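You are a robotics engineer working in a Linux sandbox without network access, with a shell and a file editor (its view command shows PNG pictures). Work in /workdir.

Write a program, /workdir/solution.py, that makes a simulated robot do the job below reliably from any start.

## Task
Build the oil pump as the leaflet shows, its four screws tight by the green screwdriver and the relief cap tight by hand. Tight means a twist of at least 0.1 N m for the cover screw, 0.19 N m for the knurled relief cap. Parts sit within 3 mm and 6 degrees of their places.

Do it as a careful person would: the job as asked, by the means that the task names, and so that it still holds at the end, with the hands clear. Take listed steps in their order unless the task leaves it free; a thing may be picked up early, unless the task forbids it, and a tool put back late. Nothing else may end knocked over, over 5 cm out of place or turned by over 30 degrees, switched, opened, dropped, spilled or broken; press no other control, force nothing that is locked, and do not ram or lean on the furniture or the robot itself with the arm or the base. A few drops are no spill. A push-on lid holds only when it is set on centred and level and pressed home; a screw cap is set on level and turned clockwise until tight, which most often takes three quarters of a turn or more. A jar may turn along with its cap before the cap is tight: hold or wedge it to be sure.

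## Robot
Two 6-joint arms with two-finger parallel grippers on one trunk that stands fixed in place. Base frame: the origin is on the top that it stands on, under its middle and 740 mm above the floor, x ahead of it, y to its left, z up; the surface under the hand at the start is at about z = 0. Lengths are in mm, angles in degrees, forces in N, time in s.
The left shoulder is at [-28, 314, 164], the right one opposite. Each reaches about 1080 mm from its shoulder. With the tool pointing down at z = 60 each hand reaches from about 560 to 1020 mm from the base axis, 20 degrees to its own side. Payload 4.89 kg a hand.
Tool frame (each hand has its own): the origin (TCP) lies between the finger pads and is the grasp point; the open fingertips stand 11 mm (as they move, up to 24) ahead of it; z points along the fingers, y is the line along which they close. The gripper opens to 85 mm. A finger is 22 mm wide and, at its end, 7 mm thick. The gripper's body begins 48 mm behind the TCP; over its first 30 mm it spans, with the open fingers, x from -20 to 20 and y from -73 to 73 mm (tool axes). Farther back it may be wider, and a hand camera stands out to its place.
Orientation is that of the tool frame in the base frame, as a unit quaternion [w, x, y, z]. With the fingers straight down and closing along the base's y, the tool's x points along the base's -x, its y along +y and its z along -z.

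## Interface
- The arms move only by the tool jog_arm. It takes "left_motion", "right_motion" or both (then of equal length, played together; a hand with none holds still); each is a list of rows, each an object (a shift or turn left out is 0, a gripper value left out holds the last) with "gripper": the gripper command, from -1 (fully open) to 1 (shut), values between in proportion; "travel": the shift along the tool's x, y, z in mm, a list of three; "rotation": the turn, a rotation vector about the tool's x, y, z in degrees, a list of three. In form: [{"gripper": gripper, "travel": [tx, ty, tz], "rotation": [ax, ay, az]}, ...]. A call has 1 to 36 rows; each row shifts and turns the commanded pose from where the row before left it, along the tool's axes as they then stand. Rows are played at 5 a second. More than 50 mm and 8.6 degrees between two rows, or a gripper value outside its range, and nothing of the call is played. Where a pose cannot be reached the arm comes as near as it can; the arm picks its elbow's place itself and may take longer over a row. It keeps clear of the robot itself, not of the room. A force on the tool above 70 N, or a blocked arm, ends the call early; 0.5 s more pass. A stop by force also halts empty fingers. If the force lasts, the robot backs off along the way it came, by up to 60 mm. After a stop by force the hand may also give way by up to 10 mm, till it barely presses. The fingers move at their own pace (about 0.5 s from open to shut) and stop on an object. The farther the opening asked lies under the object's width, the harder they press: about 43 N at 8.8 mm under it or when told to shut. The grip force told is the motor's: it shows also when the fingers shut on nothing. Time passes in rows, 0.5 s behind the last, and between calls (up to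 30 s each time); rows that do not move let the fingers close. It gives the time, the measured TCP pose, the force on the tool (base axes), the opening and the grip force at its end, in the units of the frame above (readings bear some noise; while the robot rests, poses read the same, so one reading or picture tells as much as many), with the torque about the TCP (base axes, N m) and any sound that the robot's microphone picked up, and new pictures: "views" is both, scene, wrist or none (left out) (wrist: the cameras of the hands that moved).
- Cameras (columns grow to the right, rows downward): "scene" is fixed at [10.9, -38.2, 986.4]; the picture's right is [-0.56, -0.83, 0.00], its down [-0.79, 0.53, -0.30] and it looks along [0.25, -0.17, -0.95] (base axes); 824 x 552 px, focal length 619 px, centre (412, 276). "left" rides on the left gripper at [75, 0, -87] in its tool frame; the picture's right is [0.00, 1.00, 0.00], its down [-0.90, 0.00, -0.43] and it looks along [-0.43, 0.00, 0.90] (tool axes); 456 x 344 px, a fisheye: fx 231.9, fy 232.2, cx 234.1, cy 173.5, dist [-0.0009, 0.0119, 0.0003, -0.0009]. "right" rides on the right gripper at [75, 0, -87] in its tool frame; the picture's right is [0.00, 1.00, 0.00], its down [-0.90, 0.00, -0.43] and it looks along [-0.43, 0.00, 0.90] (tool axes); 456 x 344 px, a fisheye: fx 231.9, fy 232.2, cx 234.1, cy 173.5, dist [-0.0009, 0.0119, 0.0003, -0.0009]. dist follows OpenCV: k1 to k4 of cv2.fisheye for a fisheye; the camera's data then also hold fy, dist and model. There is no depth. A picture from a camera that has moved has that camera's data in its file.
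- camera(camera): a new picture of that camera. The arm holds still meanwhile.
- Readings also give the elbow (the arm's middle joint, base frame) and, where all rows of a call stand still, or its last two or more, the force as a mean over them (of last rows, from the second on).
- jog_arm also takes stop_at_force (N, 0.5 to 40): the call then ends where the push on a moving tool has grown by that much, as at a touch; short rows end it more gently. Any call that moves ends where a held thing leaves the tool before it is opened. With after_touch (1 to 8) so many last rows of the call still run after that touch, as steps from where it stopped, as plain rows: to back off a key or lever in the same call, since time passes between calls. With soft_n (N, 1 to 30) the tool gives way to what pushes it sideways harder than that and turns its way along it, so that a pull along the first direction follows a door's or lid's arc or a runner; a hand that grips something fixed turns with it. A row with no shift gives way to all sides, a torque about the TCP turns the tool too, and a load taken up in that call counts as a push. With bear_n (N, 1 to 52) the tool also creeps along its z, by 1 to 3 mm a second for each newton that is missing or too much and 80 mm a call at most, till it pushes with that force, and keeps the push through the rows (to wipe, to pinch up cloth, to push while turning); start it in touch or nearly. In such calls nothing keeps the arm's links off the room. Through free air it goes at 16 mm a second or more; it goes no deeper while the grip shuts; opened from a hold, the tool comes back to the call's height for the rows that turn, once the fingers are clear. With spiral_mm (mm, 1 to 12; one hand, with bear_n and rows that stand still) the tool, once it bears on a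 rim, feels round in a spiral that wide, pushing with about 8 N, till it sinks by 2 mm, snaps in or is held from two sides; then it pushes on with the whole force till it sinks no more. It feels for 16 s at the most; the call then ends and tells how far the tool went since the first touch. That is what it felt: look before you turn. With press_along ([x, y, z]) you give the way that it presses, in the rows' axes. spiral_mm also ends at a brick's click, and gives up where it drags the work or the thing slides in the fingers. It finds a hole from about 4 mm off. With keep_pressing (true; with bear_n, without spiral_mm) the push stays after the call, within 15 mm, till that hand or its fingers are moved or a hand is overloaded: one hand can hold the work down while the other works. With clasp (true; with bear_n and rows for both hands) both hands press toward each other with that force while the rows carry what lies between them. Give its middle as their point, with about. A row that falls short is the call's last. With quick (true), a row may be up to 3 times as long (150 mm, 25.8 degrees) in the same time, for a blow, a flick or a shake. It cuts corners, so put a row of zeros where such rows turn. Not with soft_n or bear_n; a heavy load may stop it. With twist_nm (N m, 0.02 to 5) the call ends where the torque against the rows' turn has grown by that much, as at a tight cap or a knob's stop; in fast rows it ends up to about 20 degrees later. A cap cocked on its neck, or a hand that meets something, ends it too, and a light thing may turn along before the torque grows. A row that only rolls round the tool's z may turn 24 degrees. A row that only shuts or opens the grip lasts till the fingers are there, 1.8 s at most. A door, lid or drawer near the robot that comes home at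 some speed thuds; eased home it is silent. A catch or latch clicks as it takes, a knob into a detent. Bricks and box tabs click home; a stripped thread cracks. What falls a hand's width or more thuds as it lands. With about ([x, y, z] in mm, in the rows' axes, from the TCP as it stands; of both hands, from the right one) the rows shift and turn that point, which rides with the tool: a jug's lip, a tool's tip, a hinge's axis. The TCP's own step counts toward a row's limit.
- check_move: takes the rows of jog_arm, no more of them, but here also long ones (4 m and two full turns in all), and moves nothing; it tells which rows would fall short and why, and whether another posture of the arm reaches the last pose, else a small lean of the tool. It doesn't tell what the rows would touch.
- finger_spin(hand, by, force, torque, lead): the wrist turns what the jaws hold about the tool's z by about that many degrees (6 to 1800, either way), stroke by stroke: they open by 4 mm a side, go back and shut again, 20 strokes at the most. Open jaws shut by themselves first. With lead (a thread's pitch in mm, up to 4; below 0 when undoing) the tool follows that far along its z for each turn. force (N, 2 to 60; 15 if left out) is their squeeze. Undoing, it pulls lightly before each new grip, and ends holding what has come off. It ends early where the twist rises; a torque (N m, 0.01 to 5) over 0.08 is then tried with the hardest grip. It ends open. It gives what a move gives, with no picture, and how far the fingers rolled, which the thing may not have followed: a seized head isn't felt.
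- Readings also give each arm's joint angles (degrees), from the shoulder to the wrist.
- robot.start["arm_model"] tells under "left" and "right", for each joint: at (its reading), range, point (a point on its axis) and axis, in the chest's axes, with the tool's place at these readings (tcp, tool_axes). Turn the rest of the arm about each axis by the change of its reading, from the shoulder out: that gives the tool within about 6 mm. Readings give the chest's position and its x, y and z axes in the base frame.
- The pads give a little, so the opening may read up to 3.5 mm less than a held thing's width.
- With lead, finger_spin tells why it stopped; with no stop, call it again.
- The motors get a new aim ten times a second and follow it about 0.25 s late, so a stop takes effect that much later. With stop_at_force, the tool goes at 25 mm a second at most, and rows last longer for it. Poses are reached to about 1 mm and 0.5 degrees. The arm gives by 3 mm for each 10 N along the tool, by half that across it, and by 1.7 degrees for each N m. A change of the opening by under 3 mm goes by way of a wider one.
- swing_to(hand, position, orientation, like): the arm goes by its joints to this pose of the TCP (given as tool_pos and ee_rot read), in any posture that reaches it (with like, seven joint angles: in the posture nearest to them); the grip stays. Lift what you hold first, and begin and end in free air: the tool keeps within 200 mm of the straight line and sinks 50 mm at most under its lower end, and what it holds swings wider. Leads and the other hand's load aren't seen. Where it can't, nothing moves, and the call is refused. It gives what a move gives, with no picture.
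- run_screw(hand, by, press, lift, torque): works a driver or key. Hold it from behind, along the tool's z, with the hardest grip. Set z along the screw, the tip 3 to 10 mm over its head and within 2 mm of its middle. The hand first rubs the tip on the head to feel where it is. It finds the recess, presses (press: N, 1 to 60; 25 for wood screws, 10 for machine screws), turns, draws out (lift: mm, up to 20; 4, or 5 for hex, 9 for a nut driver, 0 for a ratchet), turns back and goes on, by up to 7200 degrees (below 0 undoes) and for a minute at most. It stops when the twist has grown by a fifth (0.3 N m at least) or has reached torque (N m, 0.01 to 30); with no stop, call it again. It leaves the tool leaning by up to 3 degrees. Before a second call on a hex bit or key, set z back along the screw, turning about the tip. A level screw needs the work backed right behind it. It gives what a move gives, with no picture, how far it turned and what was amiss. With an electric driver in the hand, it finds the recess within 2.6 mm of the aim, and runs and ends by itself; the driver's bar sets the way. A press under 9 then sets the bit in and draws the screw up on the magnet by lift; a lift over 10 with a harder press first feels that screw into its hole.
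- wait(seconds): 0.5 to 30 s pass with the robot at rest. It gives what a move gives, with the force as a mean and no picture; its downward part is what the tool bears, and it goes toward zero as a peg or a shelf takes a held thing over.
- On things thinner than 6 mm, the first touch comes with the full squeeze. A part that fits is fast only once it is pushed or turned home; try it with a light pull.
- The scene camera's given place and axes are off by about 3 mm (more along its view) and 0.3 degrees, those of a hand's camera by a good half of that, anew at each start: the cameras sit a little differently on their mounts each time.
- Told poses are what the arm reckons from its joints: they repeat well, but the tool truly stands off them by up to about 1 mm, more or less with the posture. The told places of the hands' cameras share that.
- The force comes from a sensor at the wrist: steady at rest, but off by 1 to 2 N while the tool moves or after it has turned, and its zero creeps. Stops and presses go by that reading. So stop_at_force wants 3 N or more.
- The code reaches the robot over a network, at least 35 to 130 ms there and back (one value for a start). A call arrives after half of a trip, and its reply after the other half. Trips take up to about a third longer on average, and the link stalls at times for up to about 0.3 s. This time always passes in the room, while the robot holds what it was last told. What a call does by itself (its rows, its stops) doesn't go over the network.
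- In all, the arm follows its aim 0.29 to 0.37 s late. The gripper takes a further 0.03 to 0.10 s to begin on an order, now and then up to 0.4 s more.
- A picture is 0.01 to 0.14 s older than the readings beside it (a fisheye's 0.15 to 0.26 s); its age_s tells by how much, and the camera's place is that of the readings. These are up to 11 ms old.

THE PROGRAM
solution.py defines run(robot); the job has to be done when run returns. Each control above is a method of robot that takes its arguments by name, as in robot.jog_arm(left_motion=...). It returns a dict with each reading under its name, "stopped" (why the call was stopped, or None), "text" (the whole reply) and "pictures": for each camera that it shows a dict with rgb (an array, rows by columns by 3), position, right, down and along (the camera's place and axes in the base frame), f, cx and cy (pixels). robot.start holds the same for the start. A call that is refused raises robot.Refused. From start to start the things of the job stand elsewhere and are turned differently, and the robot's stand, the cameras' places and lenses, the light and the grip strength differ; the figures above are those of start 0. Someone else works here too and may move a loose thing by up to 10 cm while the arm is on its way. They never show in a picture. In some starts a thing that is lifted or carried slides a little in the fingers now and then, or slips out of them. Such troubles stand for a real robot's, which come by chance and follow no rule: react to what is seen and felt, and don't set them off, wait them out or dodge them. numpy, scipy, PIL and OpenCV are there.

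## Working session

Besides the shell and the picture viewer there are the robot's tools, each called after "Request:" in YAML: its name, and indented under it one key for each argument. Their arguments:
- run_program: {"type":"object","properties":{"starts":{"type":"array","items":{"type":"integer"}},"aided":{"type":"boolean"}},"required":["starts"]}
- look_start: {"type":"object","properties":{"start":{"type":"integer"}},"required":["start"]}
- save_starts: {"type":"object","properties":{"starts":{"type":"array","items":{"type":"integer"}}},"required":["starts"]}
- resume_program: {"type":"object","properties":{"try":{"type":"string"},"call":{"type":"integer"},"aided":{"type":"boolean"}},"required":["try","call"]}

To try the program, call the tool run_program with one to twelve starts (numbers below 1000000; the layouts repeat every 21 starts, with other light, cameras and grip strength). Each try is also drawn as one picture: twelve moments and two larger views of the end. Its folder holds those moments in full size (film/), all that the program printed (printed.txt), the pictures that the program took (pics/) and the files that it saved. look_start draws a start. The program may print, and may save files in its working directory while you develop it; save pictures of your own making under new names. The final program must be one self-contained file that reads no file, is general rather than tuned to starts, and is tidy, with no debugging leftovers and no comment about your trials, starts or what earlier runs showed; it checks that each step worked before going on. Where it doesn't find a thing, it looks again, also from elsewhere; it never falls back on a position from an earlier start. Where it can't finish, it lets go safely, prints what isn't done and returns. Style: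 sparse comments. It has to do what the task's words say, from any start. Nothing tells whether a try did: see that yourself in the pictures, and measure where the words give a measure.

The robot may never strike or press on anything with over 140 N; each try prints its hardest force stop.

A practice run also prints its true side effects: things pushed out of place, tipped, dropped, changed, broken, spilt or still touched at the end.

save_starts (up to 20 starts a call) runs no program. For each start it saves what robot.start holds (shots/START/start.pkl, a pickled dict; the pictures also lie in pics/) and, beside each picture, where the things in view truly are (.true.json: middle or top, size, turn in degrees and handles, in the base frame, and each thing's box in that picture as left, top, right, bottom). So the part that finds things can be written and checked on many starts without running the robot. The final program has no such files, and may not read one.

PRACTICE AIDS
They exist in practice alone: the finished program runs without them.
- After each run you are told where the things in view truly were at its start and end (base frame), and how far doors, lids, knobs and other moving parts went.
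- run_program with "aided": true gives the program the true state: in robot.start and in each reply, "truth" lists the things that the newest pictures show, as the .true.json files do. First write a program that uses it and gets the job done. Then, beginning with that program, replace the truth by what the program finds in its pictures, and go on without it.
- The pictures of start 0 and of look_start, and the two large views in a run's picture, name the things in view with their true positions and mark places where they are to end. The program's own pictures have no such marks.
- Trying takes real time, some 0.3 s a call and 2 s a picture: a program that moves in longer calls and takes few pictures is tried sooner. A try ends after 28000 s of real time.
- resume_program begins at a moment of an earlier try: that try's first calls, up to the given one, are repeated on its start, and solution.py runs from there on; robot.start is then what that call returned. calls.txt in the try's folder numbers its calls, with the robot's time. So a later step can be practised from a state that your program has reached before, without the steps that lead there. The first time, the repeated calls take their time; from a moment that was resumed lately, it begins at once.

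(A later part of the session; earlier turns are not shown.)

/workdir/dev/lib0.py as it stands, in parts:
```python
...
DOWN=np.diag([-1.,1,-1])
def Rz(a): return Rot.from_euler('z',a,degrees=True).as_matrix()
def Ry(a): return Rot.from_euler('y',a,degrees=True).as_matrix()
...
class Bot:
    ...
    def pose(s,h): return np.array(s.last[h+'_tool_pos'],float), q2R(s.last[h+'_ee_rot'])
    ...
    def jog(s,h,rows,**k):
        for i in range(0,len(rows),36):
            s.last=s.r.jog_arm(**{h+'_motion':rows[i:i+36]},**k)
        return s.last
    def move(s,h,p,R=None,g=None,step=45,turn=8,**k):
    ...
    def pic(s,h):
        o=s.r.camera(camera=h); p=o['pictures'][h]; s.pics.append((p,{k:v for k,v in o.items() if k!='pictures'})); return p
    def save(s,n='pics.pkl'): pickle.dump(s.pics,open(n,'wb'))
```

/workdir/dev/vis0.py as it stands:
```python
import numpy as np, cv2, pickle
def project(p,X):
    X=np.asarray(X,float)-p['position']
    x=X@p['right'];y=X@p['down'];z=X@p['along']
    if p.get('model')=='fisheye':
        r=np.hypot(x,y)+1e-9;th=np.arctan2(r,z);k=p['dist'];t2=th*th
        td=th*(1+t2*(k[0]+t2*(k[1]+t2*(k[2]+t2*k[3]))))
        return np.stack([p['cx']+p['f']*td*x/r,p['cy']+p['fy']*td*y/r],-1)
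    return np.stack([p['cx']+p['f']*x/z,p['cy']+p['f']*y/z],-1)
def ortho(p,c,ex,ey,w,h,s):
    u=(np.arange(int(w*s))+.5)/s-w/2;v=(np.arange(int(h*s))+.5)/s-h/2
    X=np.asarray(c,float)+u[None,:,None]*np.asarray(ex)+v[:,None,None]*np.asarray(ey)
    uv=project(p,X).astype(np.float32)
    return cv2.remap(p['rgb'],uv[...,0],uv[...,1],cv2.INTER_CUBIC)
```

Request:
run_program:
  starts: [0]
  aided: true

```text
start 0: the program ran to its end; ended at 30 s after 38 calls; force stops 0; side effects: none; picture: runs/004_start0/film.png
truly, at the start (base frame, mm): dowel pin middle [260.0, -360.0, 25.0], turned -90.0 degrees; dowel pin middle [260.0, -398.0, 25.0], turned -90.0 degrees; gear housing middle [129.0, 46.0, 9.0], turned 29.0 degrees; long-shafted drive gear middle [312.0, -109.0, 25.0], turned -15.0 degrees; black idler gear middle [145.0, -109.0, 26.0], turned -109.0 degrees; pump cover middle [456.0, -123.0, 6.0], turned 92.0 degrees; bronze bush middle [179.0, -239.0, 10.0], turned -152.0 degrees; bronze bush middle [159.0, -193.0, 10.0], turned -88.0 degrees; relief piston middle [213.0, -443.0, 7.0], turned 92.0 degrees; relief spring middle [169.0, -321.0, 13.0], turned -52.0 degrees; cover screw middle [394.0, -302.0, 20.0], turned -45.0 degrees; cover screw middle [388.0, -344.0, 20.0], turned 72.0 degrees; cover screw middle [500.0, -369.0, 20.0], turned 130.0 degrees; cover screw middle [303.0, -527.0, 20.0], turned 136.0 degrees; knurled relief cap middle [482.0, -263.0, 19.0], turned -134.0 degrees; oil pump leaflet middle [624.0, -162.0, 133.0], turned -89.0 degrees
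truly, at the end (base frame, mm): dowel pin middle [260.0, -360.0, 25.0], turned -90.0 degrees; dowel pin middle [260.0, -398.0, 25.0], turned -90.0 degrees; gear housing middle [129.0, 46.0, 9.0], turned 29.0 degrees; long-shafted drive gear middle [312.0, -109.0, 25.0], turned -15.0 degrees; black idler gear middle [145.0, -109.0, 26.0], turned -109.0 degrees; pump cover middle [456.0, -123.0, 6.0], turned 92.0 degrees; bronze bush middle [179.0, -239.0, 10.0], turned -152.0 degrees; bronze bush middle [159.0, -193.0, 10.0], turned -88.0 degrees; relief piston middle [213.0, -443.0, 7.0], turned 92.0 degrees; relief spring middle [169.0, -321.0, 13.0], turned -52.0 degrees; cover screw middle [394.0, -302.0, 20.0], turned -45.0 degrees; cover screw middle [388.0, -344.0, 20.0], turned 72.0 degrees; cover screw middle [500.0, -369.0, 20.0], turned 130.0 degrees; cover screw middle [303.0, -527.0, 20.0], turned 136.0 degrees; knurled relief cap middle [482.0, -263.0, 19.0], turned -134.0 degrees; green cross screwdriver middle [447.0, -415.0, 15.0], turned -86.0 degrees
None [48.9, 35.5, 0.0, 75.8, 93.7, 71.3, 45.8] 5.3 [0.4, 0.5, -0.4]
move left [ 320.3 -170.    84.2] err [ 0.7 -0.6 -0.4] [-0.04  0.15  0.36] None [47.1, 34.2, 0.0, 83.5, 99.8, 71.4, 44.4] 6.4 [-0.5, 0.0, -1.3]
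move left [ 320.3 -260.    94.2] err [-0.  0.  1.] [ 0.2   0.04 -0.16] None [51.9, 43.9, 0.0, 65.2, 92.5, 70.4, 48.9] 7.6 [-0.2, 1.1, -1.1]
move left [ 279.  -200.   123.6] err [ 0.4  0.8 -0.7] [-0.34  0.11 -0.11] None [58.6, 26.9, 0.0, 90.1, 117.4, 89.7, 58.5] 9.1 [0.5, -0.3, -0.9]
move left [ 289.8 -260.   101. ] err [ 0.1 -0.9 -0.5] [ 0.34 -0.11 -0.11] None [60.7, 36.2, 0.0, 78.5, 114.6, 90.3, 60.6] 10.2 [0.7, 0.2, -0.2]
move left [ 289.8 -170.   101. ] err [-0.9  0.4 -0.3] [-0.46 -0.11  0.34] None [56.5, 25.4, 0.0, 96.3, 122.2, 89.8, 56.8] 11.5 [0.7, 0.4, 0.0]
move left [ 247.7 -200.   114.2] err [ 6.   4.2 -2.2] [ 0.15  2.98 -0.21] None [66.4, 26.0, 0.0, 97.1, 130.1, 105.6, 65.2] 13.0 [0.6, 0.1, 0.8]
move left [ 272.6 -110.    89.6] err [-0.1  0.2  0.3] [-0.47 -0.04  0.03] None [61.9, 19.3, 0.0, 113.4, 142.8, 107.4, 60.5] 14.2 [0.8, -0.4, 1.1]
move left [320.4 -20.   89.2] err [-0.1  0.6  0.6] [ 0.3  -0.21  0.28] None [36.8, 19.0, 0.0, 105.5, 103.6, 75.3, 34.5] 16.2 [-0.4, -0.1, -1.5]
move left [131.9  40.   76.5] err [-0.2  0.2  0.8] [ 0.    0.23 -0.11] None [58.9, -3.0, 0.0, 136.4, 133.3, 89.8, 58.8] 18.1 [0.2, 0.3, -0.6]
move left [ 149. -109.   87.] err [-0.2  0.2 -0.8] [ 0.23  0.11 -0.11] None [66.0, 15.6, 0.0, 113.1, 128.5, 90.0, 65.9] 19.6 [0.6, -0.3, 0.1]
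move left [ 174. -215.   72.] err [-15.5  67.8   9.8] [ 0.    0.11 -0.11] None [66.6, 20.5, 0.0, 107.0, 127.3, 89.9, 66.6] 20.7 [-0.5, 0.4, -0.5]
move left [ 267.5 -150.   238.8] err [-0.5  0.3  0.4] [ 0.   -0.11 -0.11] None [57.3, 15.1, 0.0, 88.7, 103.8, 90.1, 57.2] 22.4 [0.2, 0.1, -0.6]
move left [ 470.3 -123.    55.2] err [-0.2  0.8  0.4] [-0.22  0.15  0.05] None [36.1, 42.6, 0.0, 72.7, 94.2, 75.1, 33.3] 24.5 [-0.3, -0.2, -1.0]
move left [ 446.2 -123.    63.5] err [0.  0.4 0.5] [ 0.34 -0.34  0.23] None [43.1, 32.2, 0.0, 91.5, 123.7, 90.4, 43.2] 26.0 [0.2, 0.3, 0.4]
move left [ 441.9 -290.    86.5] err [-0.9 -0.4 -0.3] [0.11 0.11 0.23] None [52.2, 49.0, 0.0, 58.0, 106.9, 90.0, 52.4] 27.6 [0.1, 0.2, 0.3]
move left [ 404.8 -290.    97.2] err [1.3 0.4 0.3] [-0.3   0.08 -0.29] None [59.4, 43.2, 0.0, 72.0, 126.0, 106.8, 57.6] 28.9 [0.9, 0.2, 0.6]
move left [ 433.3 -360.   104.6] err [-5.3 12.6 -1.9] [ 0.   -3.55 -0.23] None [56.1, 55.0, 0.0, 44.8, 101.8, 92.9, 55.9] 30.2 [0.3, 0.3, -0.2]
```

View /workdir/v/a.png

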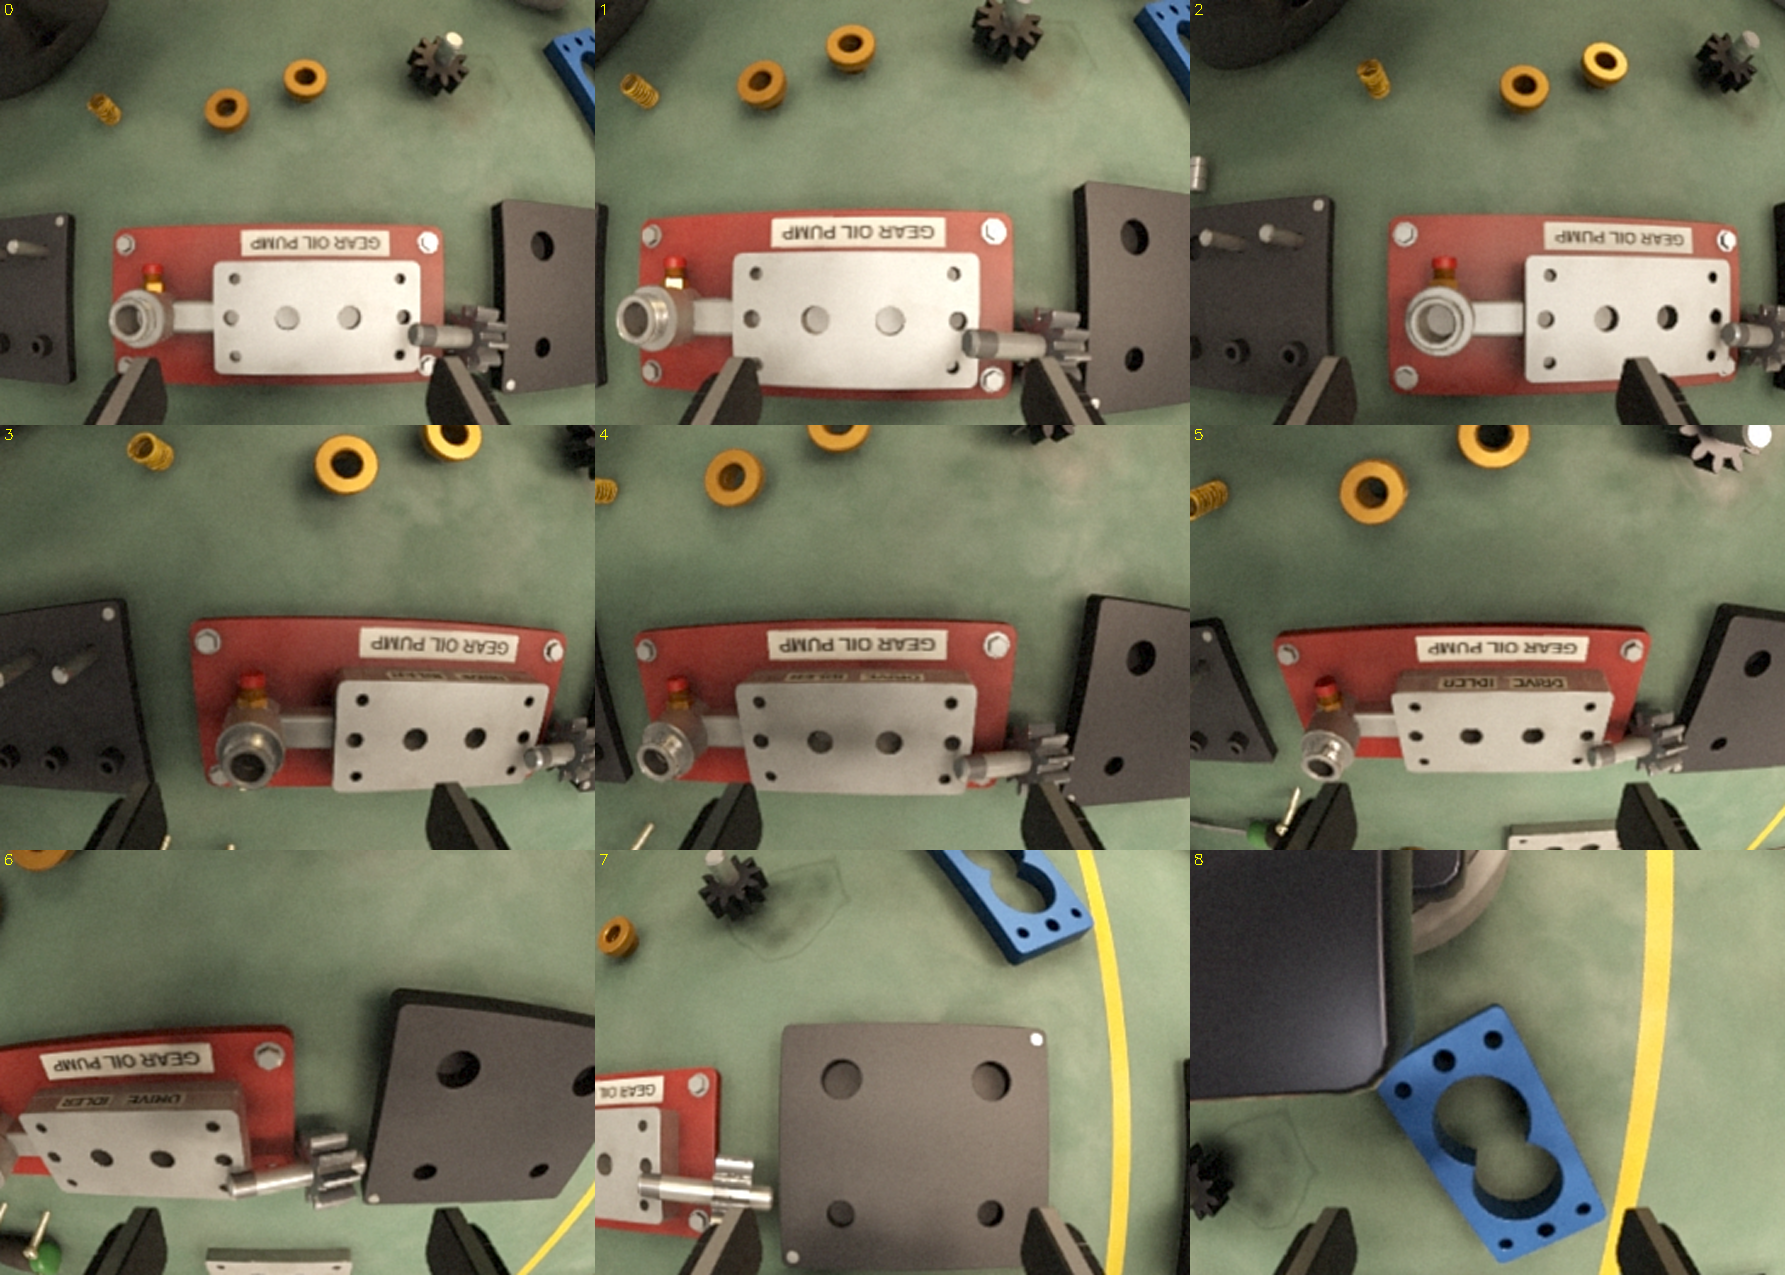

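View /workdir/v/b.png

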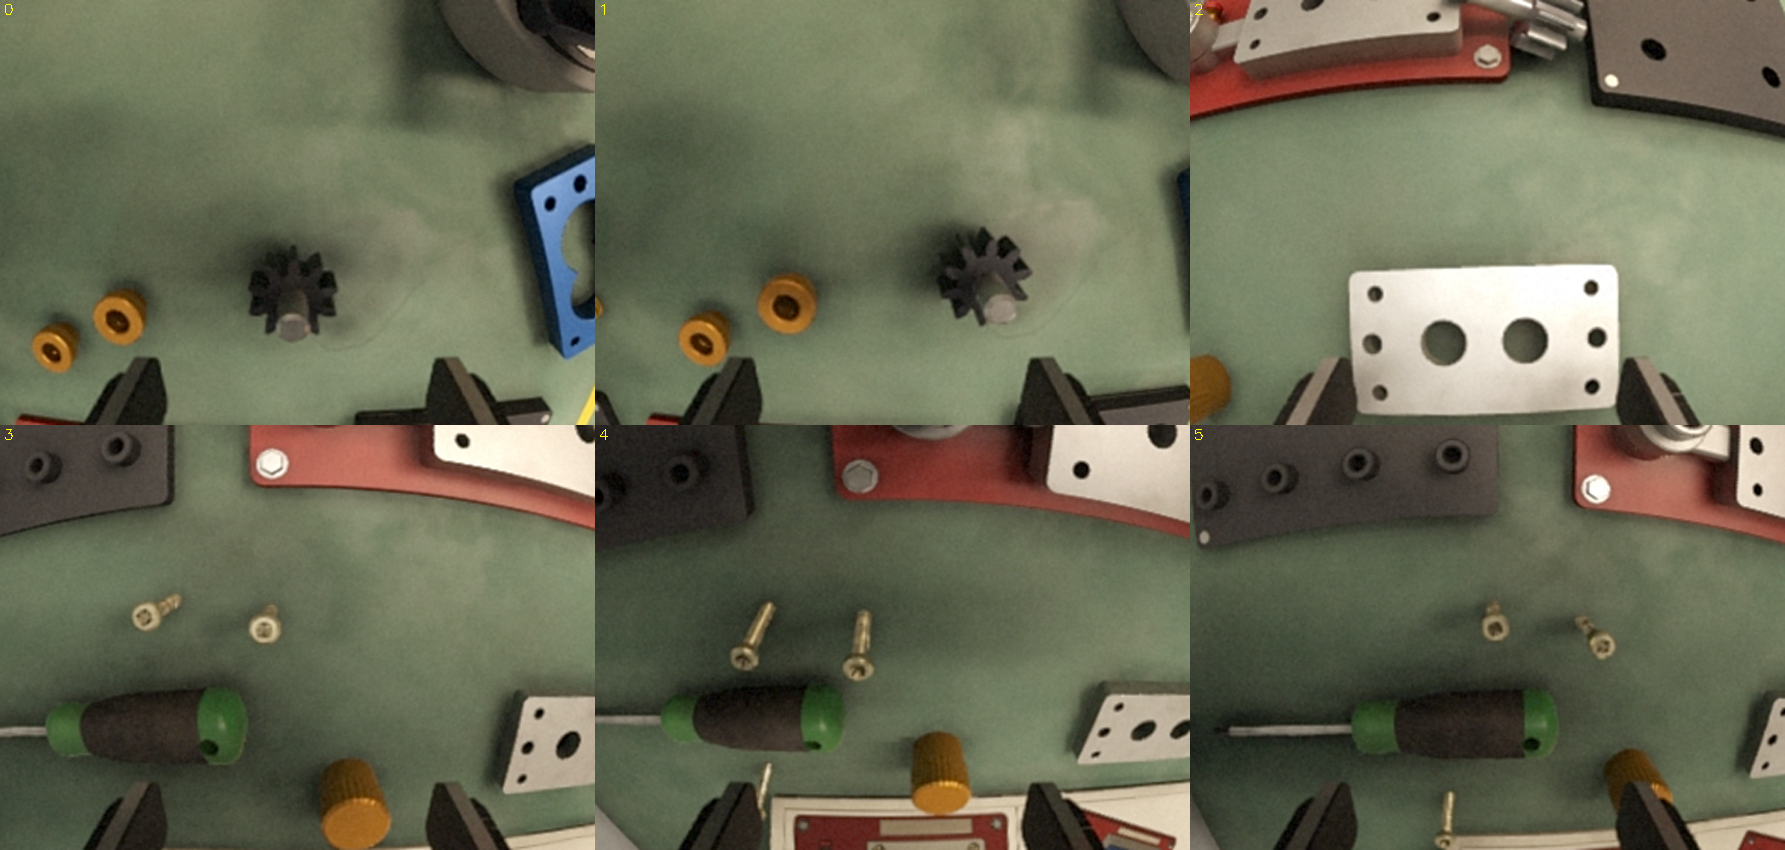

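```bash
cd /workdir; cat >> dev/vis0.py <<'E'
def rays(p,uv):
    uv=np.asarray(uv,float)
    x=(uv[...,0]-p['cx'])/p['f'];y=(uv[...,1]-p['cy'])/p.get('fy',p['f'])
    if p.get('model')=='fisheye':
        td=np.hypot(x,y)+1e-12;th=td.copy();k=p['dist']
        for _ in range(6):
            t2=th*th;th=td/(1+t2*(k[0]+t2*(k[1]+t2*(k[2]+t2*k[3]))))
        s=np.sin(th)/td;x=x*s;y=y*s;z=np.cos(th)
    else:
        n=np.sqrt(x*x+y*y+1);x=x/n;y=y/n;z=1/n
    return x[...,None]*p['right']+y[...,None]*p['down']+z[...,None]*p['along']
def onplane(p,uv,z):
    d=rays(p,uv);return p['position']+d*((z-p['position'][2])/d[...,2])[...,None]
def tri(obs):
    A=np.zeros((3,3));b=np.zeros(3)
    for p,uv in obs:
        d=rays(p,uv);M=np.eye(3)-np.outer(d,d);A+=M;b+=M@p['position']
    X=np.linalg.solve(A,b)
    return X,[np.round(project(p,X)-uv,1) for p,uv in obs]
def grid(im,c,ex,ey,w,h,s,step=10):
    im=np.ascontiguousarray(im)
    cu=np.dot(c,ex);cv_=np.dot(c,ey)
    for a in np.arange(np.ceil((cu-w/2)/step)*step,cu+w/2,step):
        x=int(round((a-cu+w/2)*s-.5));im[::4,min(x,im.shape[1]-1)]=(0,255,255);cv2.putText(im,str(int(a)),(x+1,im.shape[0]-4),0,0.35,(255,255,0),1)
    for a in np.arange(np.ceil((cv_-h/2)/step)*step,cv_+h/2,step):
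        y=int(round((a-cv_+h/2)*s-.5));im[min(y,im.shape[0]-1),::4]=(0,255,255);cv2.putText(im,str(int(a)),(1,y-1),0,0.35,(255,255,0),1)
    return im
E
python3 - <<'E'
import sys;sys.path.insert(0,'dev')
from sheet import *;from vis0 import *
P=[p for p,o in pickle.load(open('runs/004_start0/pics.pkl','rb'))]
idx=(0,1,2,4,5,6,7,8,9)
def o(k,x,y): return P[idx[k]],np.array([(x-595*(k%3)+.5)/1.7-.5+60,(y-425*(k//3)+.5)/1.7-.5])
for n,ob in dict(
 idl=[o(0,287,318),o(1,815,319),o(2,1606,319),o(3,415,740),o(4,819,741),o(5,1471,736),o(6,102,1158)],
 drv=[o(0,349,318),o(1,889,320),o(2,1666,317),o(3,476,738),o(4,889,742),o(5,1532,735),o(6,162,1159)],
 dw1=[o(0,230,317),o(1,751,318),o(2,1545,318),o(3,355,740),o(4,760,740),o(5,1418,736),o(6,54,1157)],
 s1=[o(0,234,278),o(1,756,273),o(2,1550,275),o(3,362,700),o(4,759,702),o(5,1412,708),o(6,40,1126)],
 s2=[o(0,400,278),o(1,953,273),o(2,1712,276),o(3,529,702),o(4,951,703),o(5,1589,707),o(6,212,1127)],
 s3=[o(0,235,356),o(2,1549,363),o(3,356,776),o(4,770,776),o(5,1425,762),o(6,72,1183)],
 rel=[o(0,125,318),o(1,634,320),o(2,1437,320),o(3,250,767),o(4,656,761),o(5,1322,768)],
 bolt=[o(0,428,243),o(1,995,232),o(2,1726,240),o(3,553,651),o(4,997,645),o(5,1631,651),o(6,269,1056)],
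 bolt2=[o(0,125,243),o(1,650,234),o(2,1405,233),o(3,206,642),o(4,645,650),o(5,1287,654)],
 rk=[o(0,541,245),o(1,1134,238),o(4,1141,657),o(5,1757,662),o(6,459,1070),o(7,841,1079)],
 rk2=[o(0,542,348),o(1,1133,359),o(4,1113,765),o(5,1718,744),o(6,425,1172),o(7,840,1213)],
 ).items():
    print(n,*tri(ob))
E
```

```text
idl [ 301.19260932 -202.85429845   27.3640558 ] [array([ 0.5, -0.1]), array([-0.2,  0.1]), array([0.5, 0.2]), array([ 0. , -0.3]), array([-0.1,  0.1]), array([-0.7,  0.3]), array([ 0.1, -0.4])]
drv [ 301.0033538  -170.80606449   27.3080442 ] [array([ 0.6, -0.5]), array([ 0.2, -0.2]), array([0.9, 0.5]), array([-0.6,  0.1]), array([-0.9, -0.2]), array([-0.5,  0.5]), array([ 0.3, -0.6])]
dw1 [ 300.87717909 -231.84654453   27.64256922] [array([1. , 0.1]), array([ 0. , -0.4]), array([0.7, 0.8]), array([ 0.4, -0.1]), array([-0. , -0.1]), array([-1.9,  0.3]), array([ 0.1, -0.4])]
s1 [ 280.95357176 -230.22942379   27.42275437] [array([0.4, 0.2]), array([-0.6, -0.6]), array([-0.3,  0.3]), array([ 0., -0.]), array([-0.8, -0.5]), array([ 0.6, -0.4]), array([0.6, 0.7])]
s2 [ 280.77402303 -143.78130625   27.92094851] [array([0.5, 0. ]), array([ 0.2, -0.4]), array([0.8, 0.6]), array([-0. , -0.2]), array([-1.2, -0.4]), array([-0.5,  0.1]), array([ 0.2, -0.3])]
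s3 [ 321.13541471 -229.84314296   27.7788954 ] [array([0.5, 0.1]), array([0.6, 0.2]), array([0.4, 0.2]), array([-0.2, -0.2]), array([-1.3,  0.2]), array([ 0.1, -0.4])]
rel [ 300.73726783 -278.74446501   51.14277366] [array([2.5, 0.3]), array([ 0.2, -1.9]), array([-0.4,  1.6]), array([-0.5,  0.2]), array([-0.7,  0.1]), array([-1.2,  0.4])]
bolt [ 258.99525867 -120.34861957    8.7273587 ] [array([ 0.9, -0.2]), array([-0.5, -0.7]), array([0.6, 0.7]), array([-0.2,  0.3]), array([-1.1, -0. ]), array([-0.2, -0.3]), array([ 0.3, -0.3])]
bolt2 [ 258.50606495 -300.67755908    9.17036737] [array([0.1, 0.2]), array([ 0.3, -0.1]), array([-0.6,  0.2]), array([ 1.1, -0.4]), array([-0.1, -0.1]), array([-0.7,  0.3])]
rk [258.5871456  -41.87367028  14.587954  ] [array([1.5, 0.4]), array([ 0.4, -1. ]), array([-1.3, -0.2]), array([-0.7,  0.6]), array([-0.4, -1.1]), array([ 0.3, -0.1])]
rk2 [322.92332929 -42.21856851  15.21218727] [array([ 1. , -0.2]), array([ 0.6, -0.2]), array([-0.6, -0.1]), array([-0.4, -0. ]), array([-0.3, -0.6]), array([-0.2,  0.7])]
```

```bash
cd /workdir; cat > /tmp/body.py <<'E'
def run(robot):
    b=Bot(robot)
    def chk(h,p,R):
        p0,R0=b.pose(h)
        rv=Rot.from_matrix(R0.T@R).as_rotvec(degrees=True)
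        o=robot.check_move(**{h+'_motion':[{'travel':list(map(float,R0.T@(np.array(p)-p0))),'rotation':list(map(float,rv))}]})
        print('CHK',p,{k:v for k,v in o.items() if k not in('truth','pictures')})
    chk('right',[300,-200,60],DOWN)
    chk('right',[199,-429,30],DOWN)
    chk('right',[230,-450,60],DOWN)
    chk('left',[174,-215,72],DOWN)
    chk('left',[300,-700,72],DOWN)
    chk('left',[100,46,20],DOWN)
    b.move('left',[400,0,120],DOWN)
    print(b.last['text'])
    for i in range(3):
        b.move('left',[400,0,120],DOWN)
    for d in ([0.3,0,0],[0.3,0,0],[0.3,0,0],[-0.3,0,0],[-0.3,0,0],[0,0.3,0],[0,0.3,0],[0,0,0.3],[0,0,0.3],[0,0,0],[0,0,0],[0,0,20],[0,0,-20],[0,0,20],[0,0,-20],[20,0,0],[-20,0,0],[0,0,0]):
        o=b.jog('left',[{'travel':d}]); print(d,o['left_tool_pos'],o['left_ee_rot'],o['left_wrist_force'],o['time'])
    b.move('left',[250,100,60],Rz(0)@DOWN)
    for g in (-1,-0.5,0,0.5,0.8,1):
        o=b.jog('left',[{'gripper':g}]); print(g,o['left_finger_gap'],o['left_gripper_force'],o['time']); b.pic('left')
    b.jog('left',[{'gripper':-1}])
    b.move('left',[350,50,250],DOWN)
    b.move('left',[330,50,250],Ry(45)@DOWN);b.pic('left')
    b.move('left',[330,0,150],Ry(70)@DOWN);b.pic('left')
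    b.move('left',[330,100,150],Ry(70)@DOWN);b.pic('left')
    b.move('left',[330,-100,200],Ry(70)@DOWN);b.pic('left')
    b.move('left',[330,-100,300],DOWN)
    b.move('left',[330,-200,280],Rz(-90)@Ry(-50)@DOWN);b.pic('left')
    b.move('left',[360,-250,300],Rz(-90)@Ry(-50)@DOWN);b.pic('left')
    b.move('right',[360,-430,285],Rz(-90)@DOWN);b.pic('left')
    b.jog('right',[{'gripper':0.8}]);b.pic('left')
    b.save()
E
cat dev/lib0.py /tmp/body.py > solution.py
```

```text
(no output)
```

Request:
run_program:
  starts: [0]

```text
start 0: the program ran to its end; ended at 48 s after 60 calls; force stops 0; side effects: none; picture: runs/005_start0/film.png
truly, at the start (base frame, mm): dowel pin middle [260.0, -360.0, 25.0], turned -90.0 degrees; dowel pin middle [260.0, -398.0, 25.0], turned -90.0 degrees; gear housing middle [129.0, 46.0, 9.0], turned 29.0 degrees; long-shafted drive gear middle [312.0, -109.0, 25.0], turned -15.0 degrees; black idler gear middle [145.0, -109.0, 26.0], turned -109.0 degrees; pump cover middle [456.0, -123.0, 6.0], turned 92.0 degrees; bronze bush middle [179.0, -239.0, 10.0], turned -152.0 degrees; bronze bush middle [159.0, -193.0, 10.0], turned -88.0 degrees; relief piston middle [213.0, -443.0, 7.0], turned 92.0 degrees; relief spring middle [169.0, -321.0, 13.0], turned -52.0 degrees; cover screw middle [394.0, -302.0, 20.0], turned -45.0 degrees; cover screw middle [388.0, -344.0, 20.0], turned 72.0 degrees; cover screw middle [500.0, -369.0, 20.0], turned 130.0 degrees; cover screw middle [303.0, -527.0, 20.0], turned 136.0 degrees; knurled relief cap middle [482.0, -263.0, 19.0], turned -134.0 degrees; oil pump leaflet middle [624.0, -162.0, 133.0], turned -89.0 degrees
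truly, at the end (base frame, mm): dowel pin middle [260.0, -360.0, 25.0], turned -90.0 degrees; dowel pin middle [260.0, -398.0, 25.0], turned -90.0 degrees; gear housing middle [129.0, 46.0, 9.0], turned 29.0 degrees; long-shafted drive gear middle [312.0, -109.0, 25.0], turned -15.0 degrees; black idler gear middle [145.0, -109.0, 26.0], turned -109.0 degrees; pump cover middle [456.0, -123.0, 6.0], turned 92.0 degrees; bronze bush middle [179.0, -239.0, 10.0], turned -152.0 degrees; bronze bush middle [159.0, -193.0, 10.0], turned -88.0 degrees; relief piston middle [213.0, -443.0, 7.0], turned 92.0 degrees; relief spring middle [169.0, -321.0, 13.0], turned -52.0 degrees; cover screw middle [394.0, -302.0, 20.0], turned -45.0 degrees; cover screw middle [388.0, -344.0, 20.0], turned 72.0 degrees; cover screw middle [500.0, -369.0, 20.0], turned 130.0 degrees; cover screw middle [303.0, -527.0, 20.0], turned 136.0 degrees; knurled relief cap middle [482.0, -263.0, 19.0], turned -134.0 degrees; green cross screwdriver middle [447.0, -415.0, 15.0], turned -86.0 degrees
, 0, 0] [399.7, 0.3, 119.4] [0.0, 0.0, 1.0, 0.0] [0.3, 0.4, 0.1] 8.6
[0, 0.3, 0] [399.7, 0.3, 119.4] [0.0, 0.0, 1.0, 0.0] [0.9, 0.2, 0.2] 9.5
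[0, 0.3, 0] [399.7, 0.3, 119.4] [0.0, 0.0, 1.0, 0.0] [0.3, 0.4, -0.3] 10.3
[0, 0, 0.3] [399.7, 0.3, 119.4] [0.0, 0.0, 1.0, 0.0] [0.8, 0.4, -0.2] 11.1
[0, 0, 0.3] [399.7, 0.3, 119.4] [0.0, 0.0, 1.0, 0.0] [0.7, 0.8, -0.2] 12.0
[0, 0, 0] [399.7, 0.3, 119.4] [0.0, 0.0, 1.0, 0.0] [0.5, 0.8, 0.0] 12.8
[0, 0, 0] [399.7, 0.3, 119.4] [0.0, 0.0, 1.0, 0.0] [0.6, 0.7, -0.3] 13.6
[0, 0, 20] [399.9, 0.1, 99.5] [0.0, 0.0, 1.0, 0.0] [0.8, 0.6, 0.3] 14.5
[0, 0, -20] [399.9, 0.2, 119.2] [0.001, 0.0, 1.0, 0.0] [0.5, 0.5, 0.2] 15.3
[0, 0, 20] [400.1, -0.1, 98.9] [0.0, 0.0, 1.0, 0.0] [0.1, 0.5, -0.3] 16.1
[0, 0, -20] [399.6, 0.1, 119.0] [0.001, 0.0, 1.0, 0.0] [0.6, 0.8, -0.3] 17.0
[20, 0, 0] [380.1, 0.8, 118.7] [0.001, 0.0, 1.0, 0.0] [0.1, -0.2, -0.2] 17.8
[-20, 0, 0] [399.9, 0.3, 119.3] [-0.001, -0.001, 1.0, 0.0] [0.7, 0.0, -0.1] 18.6
[0, 0, 0] [399.7, 0.4, 119.3] [0.0, 0.0, 1.0, 0.0] [-0.2, 0.8, -0.4] 19.5
move left [250 100  60] err [0.6 0.1 0.1] [-0.11 -0.11  0.11] None [38.1, -2.8, 0.0, 139.8, 137.3, 90.0, 38.1] 21.1 [-0.2, 0.2, -0.3]
-1 85.2 0.0 21.9
-0.5 64.4 0.1 23.0
0 42.4 0.1 24.1
0.5 21.2 0.1 25.2
0.8 8.8 0.1 26.3
1 0.0 34.3 27.4
move left [350  50 250] err [ 0.1 -0.6  0.1] [0. 0. 0.] None [35.4, -3.9, 0.0, 108.0, 104.1, 90.0, 35.4] 30.6 [-0.1, 0.1, -0.5]
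move left [330  50 250] err [-0.1 -0.3  0.4] [ 0.   -0.08  0.  ] None [26.6, 14.1, 0.0, 88.9, 61.2, 71.6, 19.5] 32.4 [-1.0, 0.1, -2.1]
move left [330   0 150] err [-0.1  0.7 -0.9] [ 0.35  0.21 -0.1 ] None [28.3, 36.5, 0.0, 81.2, 49.9, 63.7, 10.6] 33.9 [-1.1, -0.8, -2.3]
move left [330 100 150] err [-0.7  0.3 -0.3] [-0.03 -0.11  0.16] None [19.6, 29.2, 0.0, 93.1, 53.5, 71.4, 7.0] 35.2 [-1.0, 0.0, -2.1]
move left [ 330 -100  200] err [-0.4  0.2  1.4] [-0.16 -0.36 -0.03] None [35.6, 42.4, 0.0, 62.6, 39.5, 57.0, 13.8] 36.9 [-1.1, 0.0, -3.1]
move left [ 330 -100  300] err [ 1.2  0.  -0.4] [-0.11  0.46 -0.11] None [49.1, 11.1, 0.0, 84.6, 95.5, 89.6, 49.0] 39.4 [0.6, -0.2, -0.5]
move left [ 330 -200  280] err [0.3 0.2 0.5] [-0.12 -0.32 -0.12] None [43.0, 11.3, 0.0, 110.7, 161.3, 56.0, -34.9] 42.6 [2.7, 1.3, 5.0]
move left [ 360 -250  300] err [-0.2  0.5 -0.3] [0.42 0.21 0.26] None [44.7, 17.4, 0.0, 99.3, 156.4, 57.2, -32.8] 43.7 [2.2, 1.6, 4.9]
move right [ 360 -430  285] err [ 0.  -0.5  0.1] [-0.08  0.08 -0.08] None [-28.4, -31.7, 0.0, 121.5, 89.8, 90.1, 61.7] 46.8 [1.9, 0.4, 0.3]
```

```bash
cd /workdir; d=$(ls -d runs/*|tail -1); cut -c1-900 $d/printed.txt; python3 - <<E
import sys;sys.path.insert(0,'dev')
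from sheet import *
P=pickle.load(open('$d/pics.pkl','rb'))
sheet([bright(p['rgb']) for p,o in P],4,'a',1)
E
```

```text
CHK [300, -200, 60] {'stopped': None, 'text': 'every row is in reach', 'every row is in reach': ''}
CHK [199, -429, 30] {'stopped': None, 'text': "right hand would fall short: row 1 (row 1: the arm would meet the robot's body; short by 107.0 mm and 0.0 degrees; no clear posture reaches the last pose from here; it does with the tool turned by [0.0, 30.0, 0.0] degrees about the base axes)", 'right hand would fall short': "row 1 (row 1: the arm would meet the robot's body; short by 107.0 mm and 0.0 degrees; no clear posture reaches the last pose from here; it does with the tool turned by [0.0, 30.0, 0.0] degrees about the base axes)"}
CHK [230, -450, 60] {'stopped': None, 'text': "right hand would fall short: row 1 (row 1: the arm would meet the robot's body; short by 54.0 mm and 0.0 degrees; no clear posture reaches the last pose from here; it does with the tool turned by [0.0, 15.0, 0.0] degrees about the base axes)", 'right hand would fall short': "row 1 (row 1: the arm would meet the robot's body; short by 54.0 mm and 0.0 degrees; no clear posture reaches the last pose from here; it does with the tool turned by [0.0, 15.0, 0.0] degrees about the base axes)"}
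CHK [174, -215, 72] {'stopped': None, 'text': 'left hand would fall short: row 1 (row 1: the arm would meet the other arm; short by 74.0 mm and 0.0 degrees; no clear posture reaches the last pose from here)', 'left hand would fall short': 'row 1 (row 1: the arm would meet the other arm; short by 74.0 mm and 0.0 degrees; no clear posture reaches the last pose from here)'}
CHK [300, -700, 72] {'stopped': None, 'text': 'left hand would fall short: row 1 (row 1: the arm would meet the other arm; short by 380.0 mm and 0.0 degrees; no clear posture reaches the last pose from here)', 'left hand would fall short': 'row 1 (row 1: the arm would meet the other arm; short by 380.0 mm and 0.0 degrees; no clear posture reaches the last pose from here)'}
CHK [100, 46, 20] {'stopped': None, 'text': 'every row is in reach', 'every row is in reach': ''}
move left [400   0 120] err [-0.1  0.5  0.1] [-0.11  0.    0.  ] None [36.6, 13.0, 0.0, 110.5, 123.5, 89.9, 36.6] 1.9 [0.0, 0.2, 0.5]
time: 1.9
left_tool_pos: [399.9, 0.5, 120.1]
left_ee_rot: [0.0, 0.0, 1.0, -0.001]
left_wrist_force: [0.0, 0.2, 0.5]
left_ft_torque: [-0.01, 0.0, 0.04]
left_finger_gap: 85.2
left_gripper_force: 0.0
left_joint angles: [36.6, 13.0, 0.0, 110.5, 123.5, 89.9, 36.6]
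left_elbow: [132.1, 358.0, 578.1]
right_tool_pos: [360.3, -430.2, 285.4]
right_ee_rot: [0.001, 0.0, 1.0, -0.001]
right_wrist_force: [0.0, 0.0, 0.2]
right_ft_torque: [0.0, -0.01, 0.0]
right_finger_gap: 85.2
right_gripper_force: 0.1
right_joint angles: [-28.4, -31.7, 0.0, 121.5, 89.9, 90.0, -28.5]
right_elbow: [-133.0, -307.9, 526.0]
left joints allow a turn about the tool's z of: [210.0, -130.0]
chest position: [-0.1, -0.0, 163.9]
chest axes: [[1.0, 0.0001, 0.0], [-0.0001, 1.0, 0.0], [0.0, 0.0, 1.0]]
move left [400   0 120] err [-0.1 -1.  -0.3] [0. 0. 0.] None [36.7, 13.2, 0.0, 110.2, 123.5, 90.0, 36.8] 2.8 [0.5, 0.2, 0.0]
move left [400   0 120] err [-0.4  0.6  0.6] [0. 0. 0.] None [36.6, 13.0, 0.0, 110.4, 123.4, 90.0, 36.7] 3.6 [0.5, 0.1, -0.8]
move left [400   0 120] err [ 0.6 -0.3 -0.4] [0. 0. 0.] None [36.6, 13.2, 0.0, 110.3, 123.5, 90.0, 36.7] 4.4 [0.8, 0.7, -0.1]
[0.3, 0, 0] [400.6, -0.3, 119.5] [0.0, 0.0, 1.0, 0.0] [0.3, 0.6, -0.1] 5.2
[0.3, 0, 0] [399.7, 0.3, 119.4] [0.0, 0.0, 1.0, 0.0] [0.4, 0.4, -0.1] 6.1
[0.3, 0, 0] [399.7, 0.3, 119.4] [0.0, 0.0, 1.0, 0.0] [0.3, 0.5, 0.2] 6.9
[-0.3, 0, 0] [399.7, 0.3, 119.4] [0.0, 0.0, 1.0, 0.0] [0.5, 0.7, 0.3] 7.8
[-0.3, 0, 0] [399.7, 0.3, 119.4] [0.0, 0.0, 1.0, 0.0] [0.3, 0.4, 0.1] 8.6
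[0, 0.3, 0] [399.7, 0.3, 119.4] [0.0, 0.0, 1.0, 0.0] [0.9, 0.2, 0.2] 9.5
[0, 0.3, 0] [399.7, 0.3, 119.4] [0.0, 0.0, 1.0, 0.0] [0.3, 0.4, -0.3] 10.3
[0, 0, 0.3] [399.7, 0.3, 119.4] [0.0, 0.0, 1.0, 0.0] [0.8, 0.4, -0.2] 11.1
[0, 0, 0.3] [399.7, 0.3, 119.4] [0.0, 0.0, 1.0, 0.0] [0.7, 0.8, -0.2] 12.0
[0, 0, 0] [399.7, 0.3, 119.4] [0.0, 0.0, 1.0, 0.0] [0.5, 0.8, 0.0] 12.8
[0, 0, 0] [399.7, 0.3, 119.4] [0.0, 0.0, 1.0, 0.0] [0.6, 0.7, -0.3] 13.6
[0, 0, 20] [399.9, 0.1, 99.5] [0.0, 0.0, 1.0, 0.0] [0.8, 0.6, 0.3] 14.5
[0, 0, -20] [399.9, 0.2, 119.2] [0.001, 0.0, 1.0, 0.0] [0.5, 0.5, 0.2] 15.3
[0, 0, 20] [400.1, -0.1, 98.9] [0.0, 0.0, 1.0, 0.0] [0.1, 0.5, -0.3] 16.1
[0, 0, -20] [399.6, 0.1, 119.0] [0.001, 0.0, 1.0, 0.0] [0.6, 0.8, -0.3] 17.0
[20, 0, 0] [380.1, 0.8, 118.7] [0.001, 0.0, 1.0, 0.0] [0.1, -0.2, -0.2] 17.8
[-20, 0, 0] [399.9, 0.3, 119.3] [-0.001, -0.001, 1.0, 0.0] [0.7, 0.0, -0.1] 18.6
[0, 0, 0] [399.7, 0.4, 119.3] [0.0, 0.0, 1.0, 0.0] [-0.2, 0.8, -0.4] 19.5
move left [250 100  60] err [0.6 0.1 0.1] [-0.11 -0.11  0.11] None [38.1, -2.8, 0.0, 139.8, 137.3, 90.0, 38.1] 21.1 [-0.2, 0.2, -0.3]
-1 85.2 0.0 21.9
-0.5 64.4 0.1 23.0
0 42.4 0.1 24.1
0.5 21.2 0.1 25.2
0.8 8.8 0.1 26.3
1 0.0 34.3 27.4
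move left [350  50 250] err [ 0.1 -0.6  0.1] [0. 0. 0.] None [35.4, -3.9, 0.0, 108.0, 104.1, 90.0, 35.4] 30.6 [-0.1, 0.1, -0.5]
move left [330  50 250] err [-0.1 -0.3  0.4] [ 0.   -0.08  0.  ] None [26.6, 14.1, 0.0, 88.9, 61.2, 71.6, 19.5] 32.4 [-1.0, 0.1, -2.1]
move left [330   0 150] err [-0.1  0.7 -0.9] [ 0.35  0.21 -0.1 ] None [28.3, 36.5, 0.0, 81.2, 49.9, 63.7, 10.6] 33.9 [-1.1, -0.8, -2.3]
move left [330 100 150] err [-0.7  0.3 -0.3] [-0.03 -0.11  0.16] None [19.6, 29.2, 0.0, 93.1, 53.5, 71.4, 7.0] 35.2 [-1.0, 0.0, -2.1]
move left [ 330 -100  200] err [-0.4  0.2  1.4] [-0.16 -0.36 -0.03] None [35.6, 42.4, 0.0, 62.6, 39.5, 57.0, 13.8] 36.9 [-1.1, 0.0, -3.1]
move left [ 330 -100  300] err [ 1.2  0.  -0.4] [-0.11  0.46 -0.11] None [49.1, 11.1, 0.0, 84.6, 95.5, 89.6, 49.0] 39.4 [0.6, -0.2, -0.5]
move left [ 330 -200  280] err [0.3 0.2 0.5] [-0.12 -0.32 -0.12] None [43.0, 11.3, 0.0, 110.7, 161.3, 56.0, -34.9] 42.6 [2.7, 1.3, 5.0]
move left [ 360 -250  300] err [-0.2  0.5 -0.3] [0.42 0.21 0.26] None [44.7, 17.4, 0.0, 99.3, 156.4, 57.2, -32.8] 43.7 [2.2, 1.6, 4.9]
move right [ 360 -430  285] err [ 0.  -0.5  0.1] [-0.08  0.08 -0.08] None [-28.4, -31.7, 0.0, 121.5, 89.8, 90.1, 61.7] 46.8 [1.9, 0.4, 0.3]
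```

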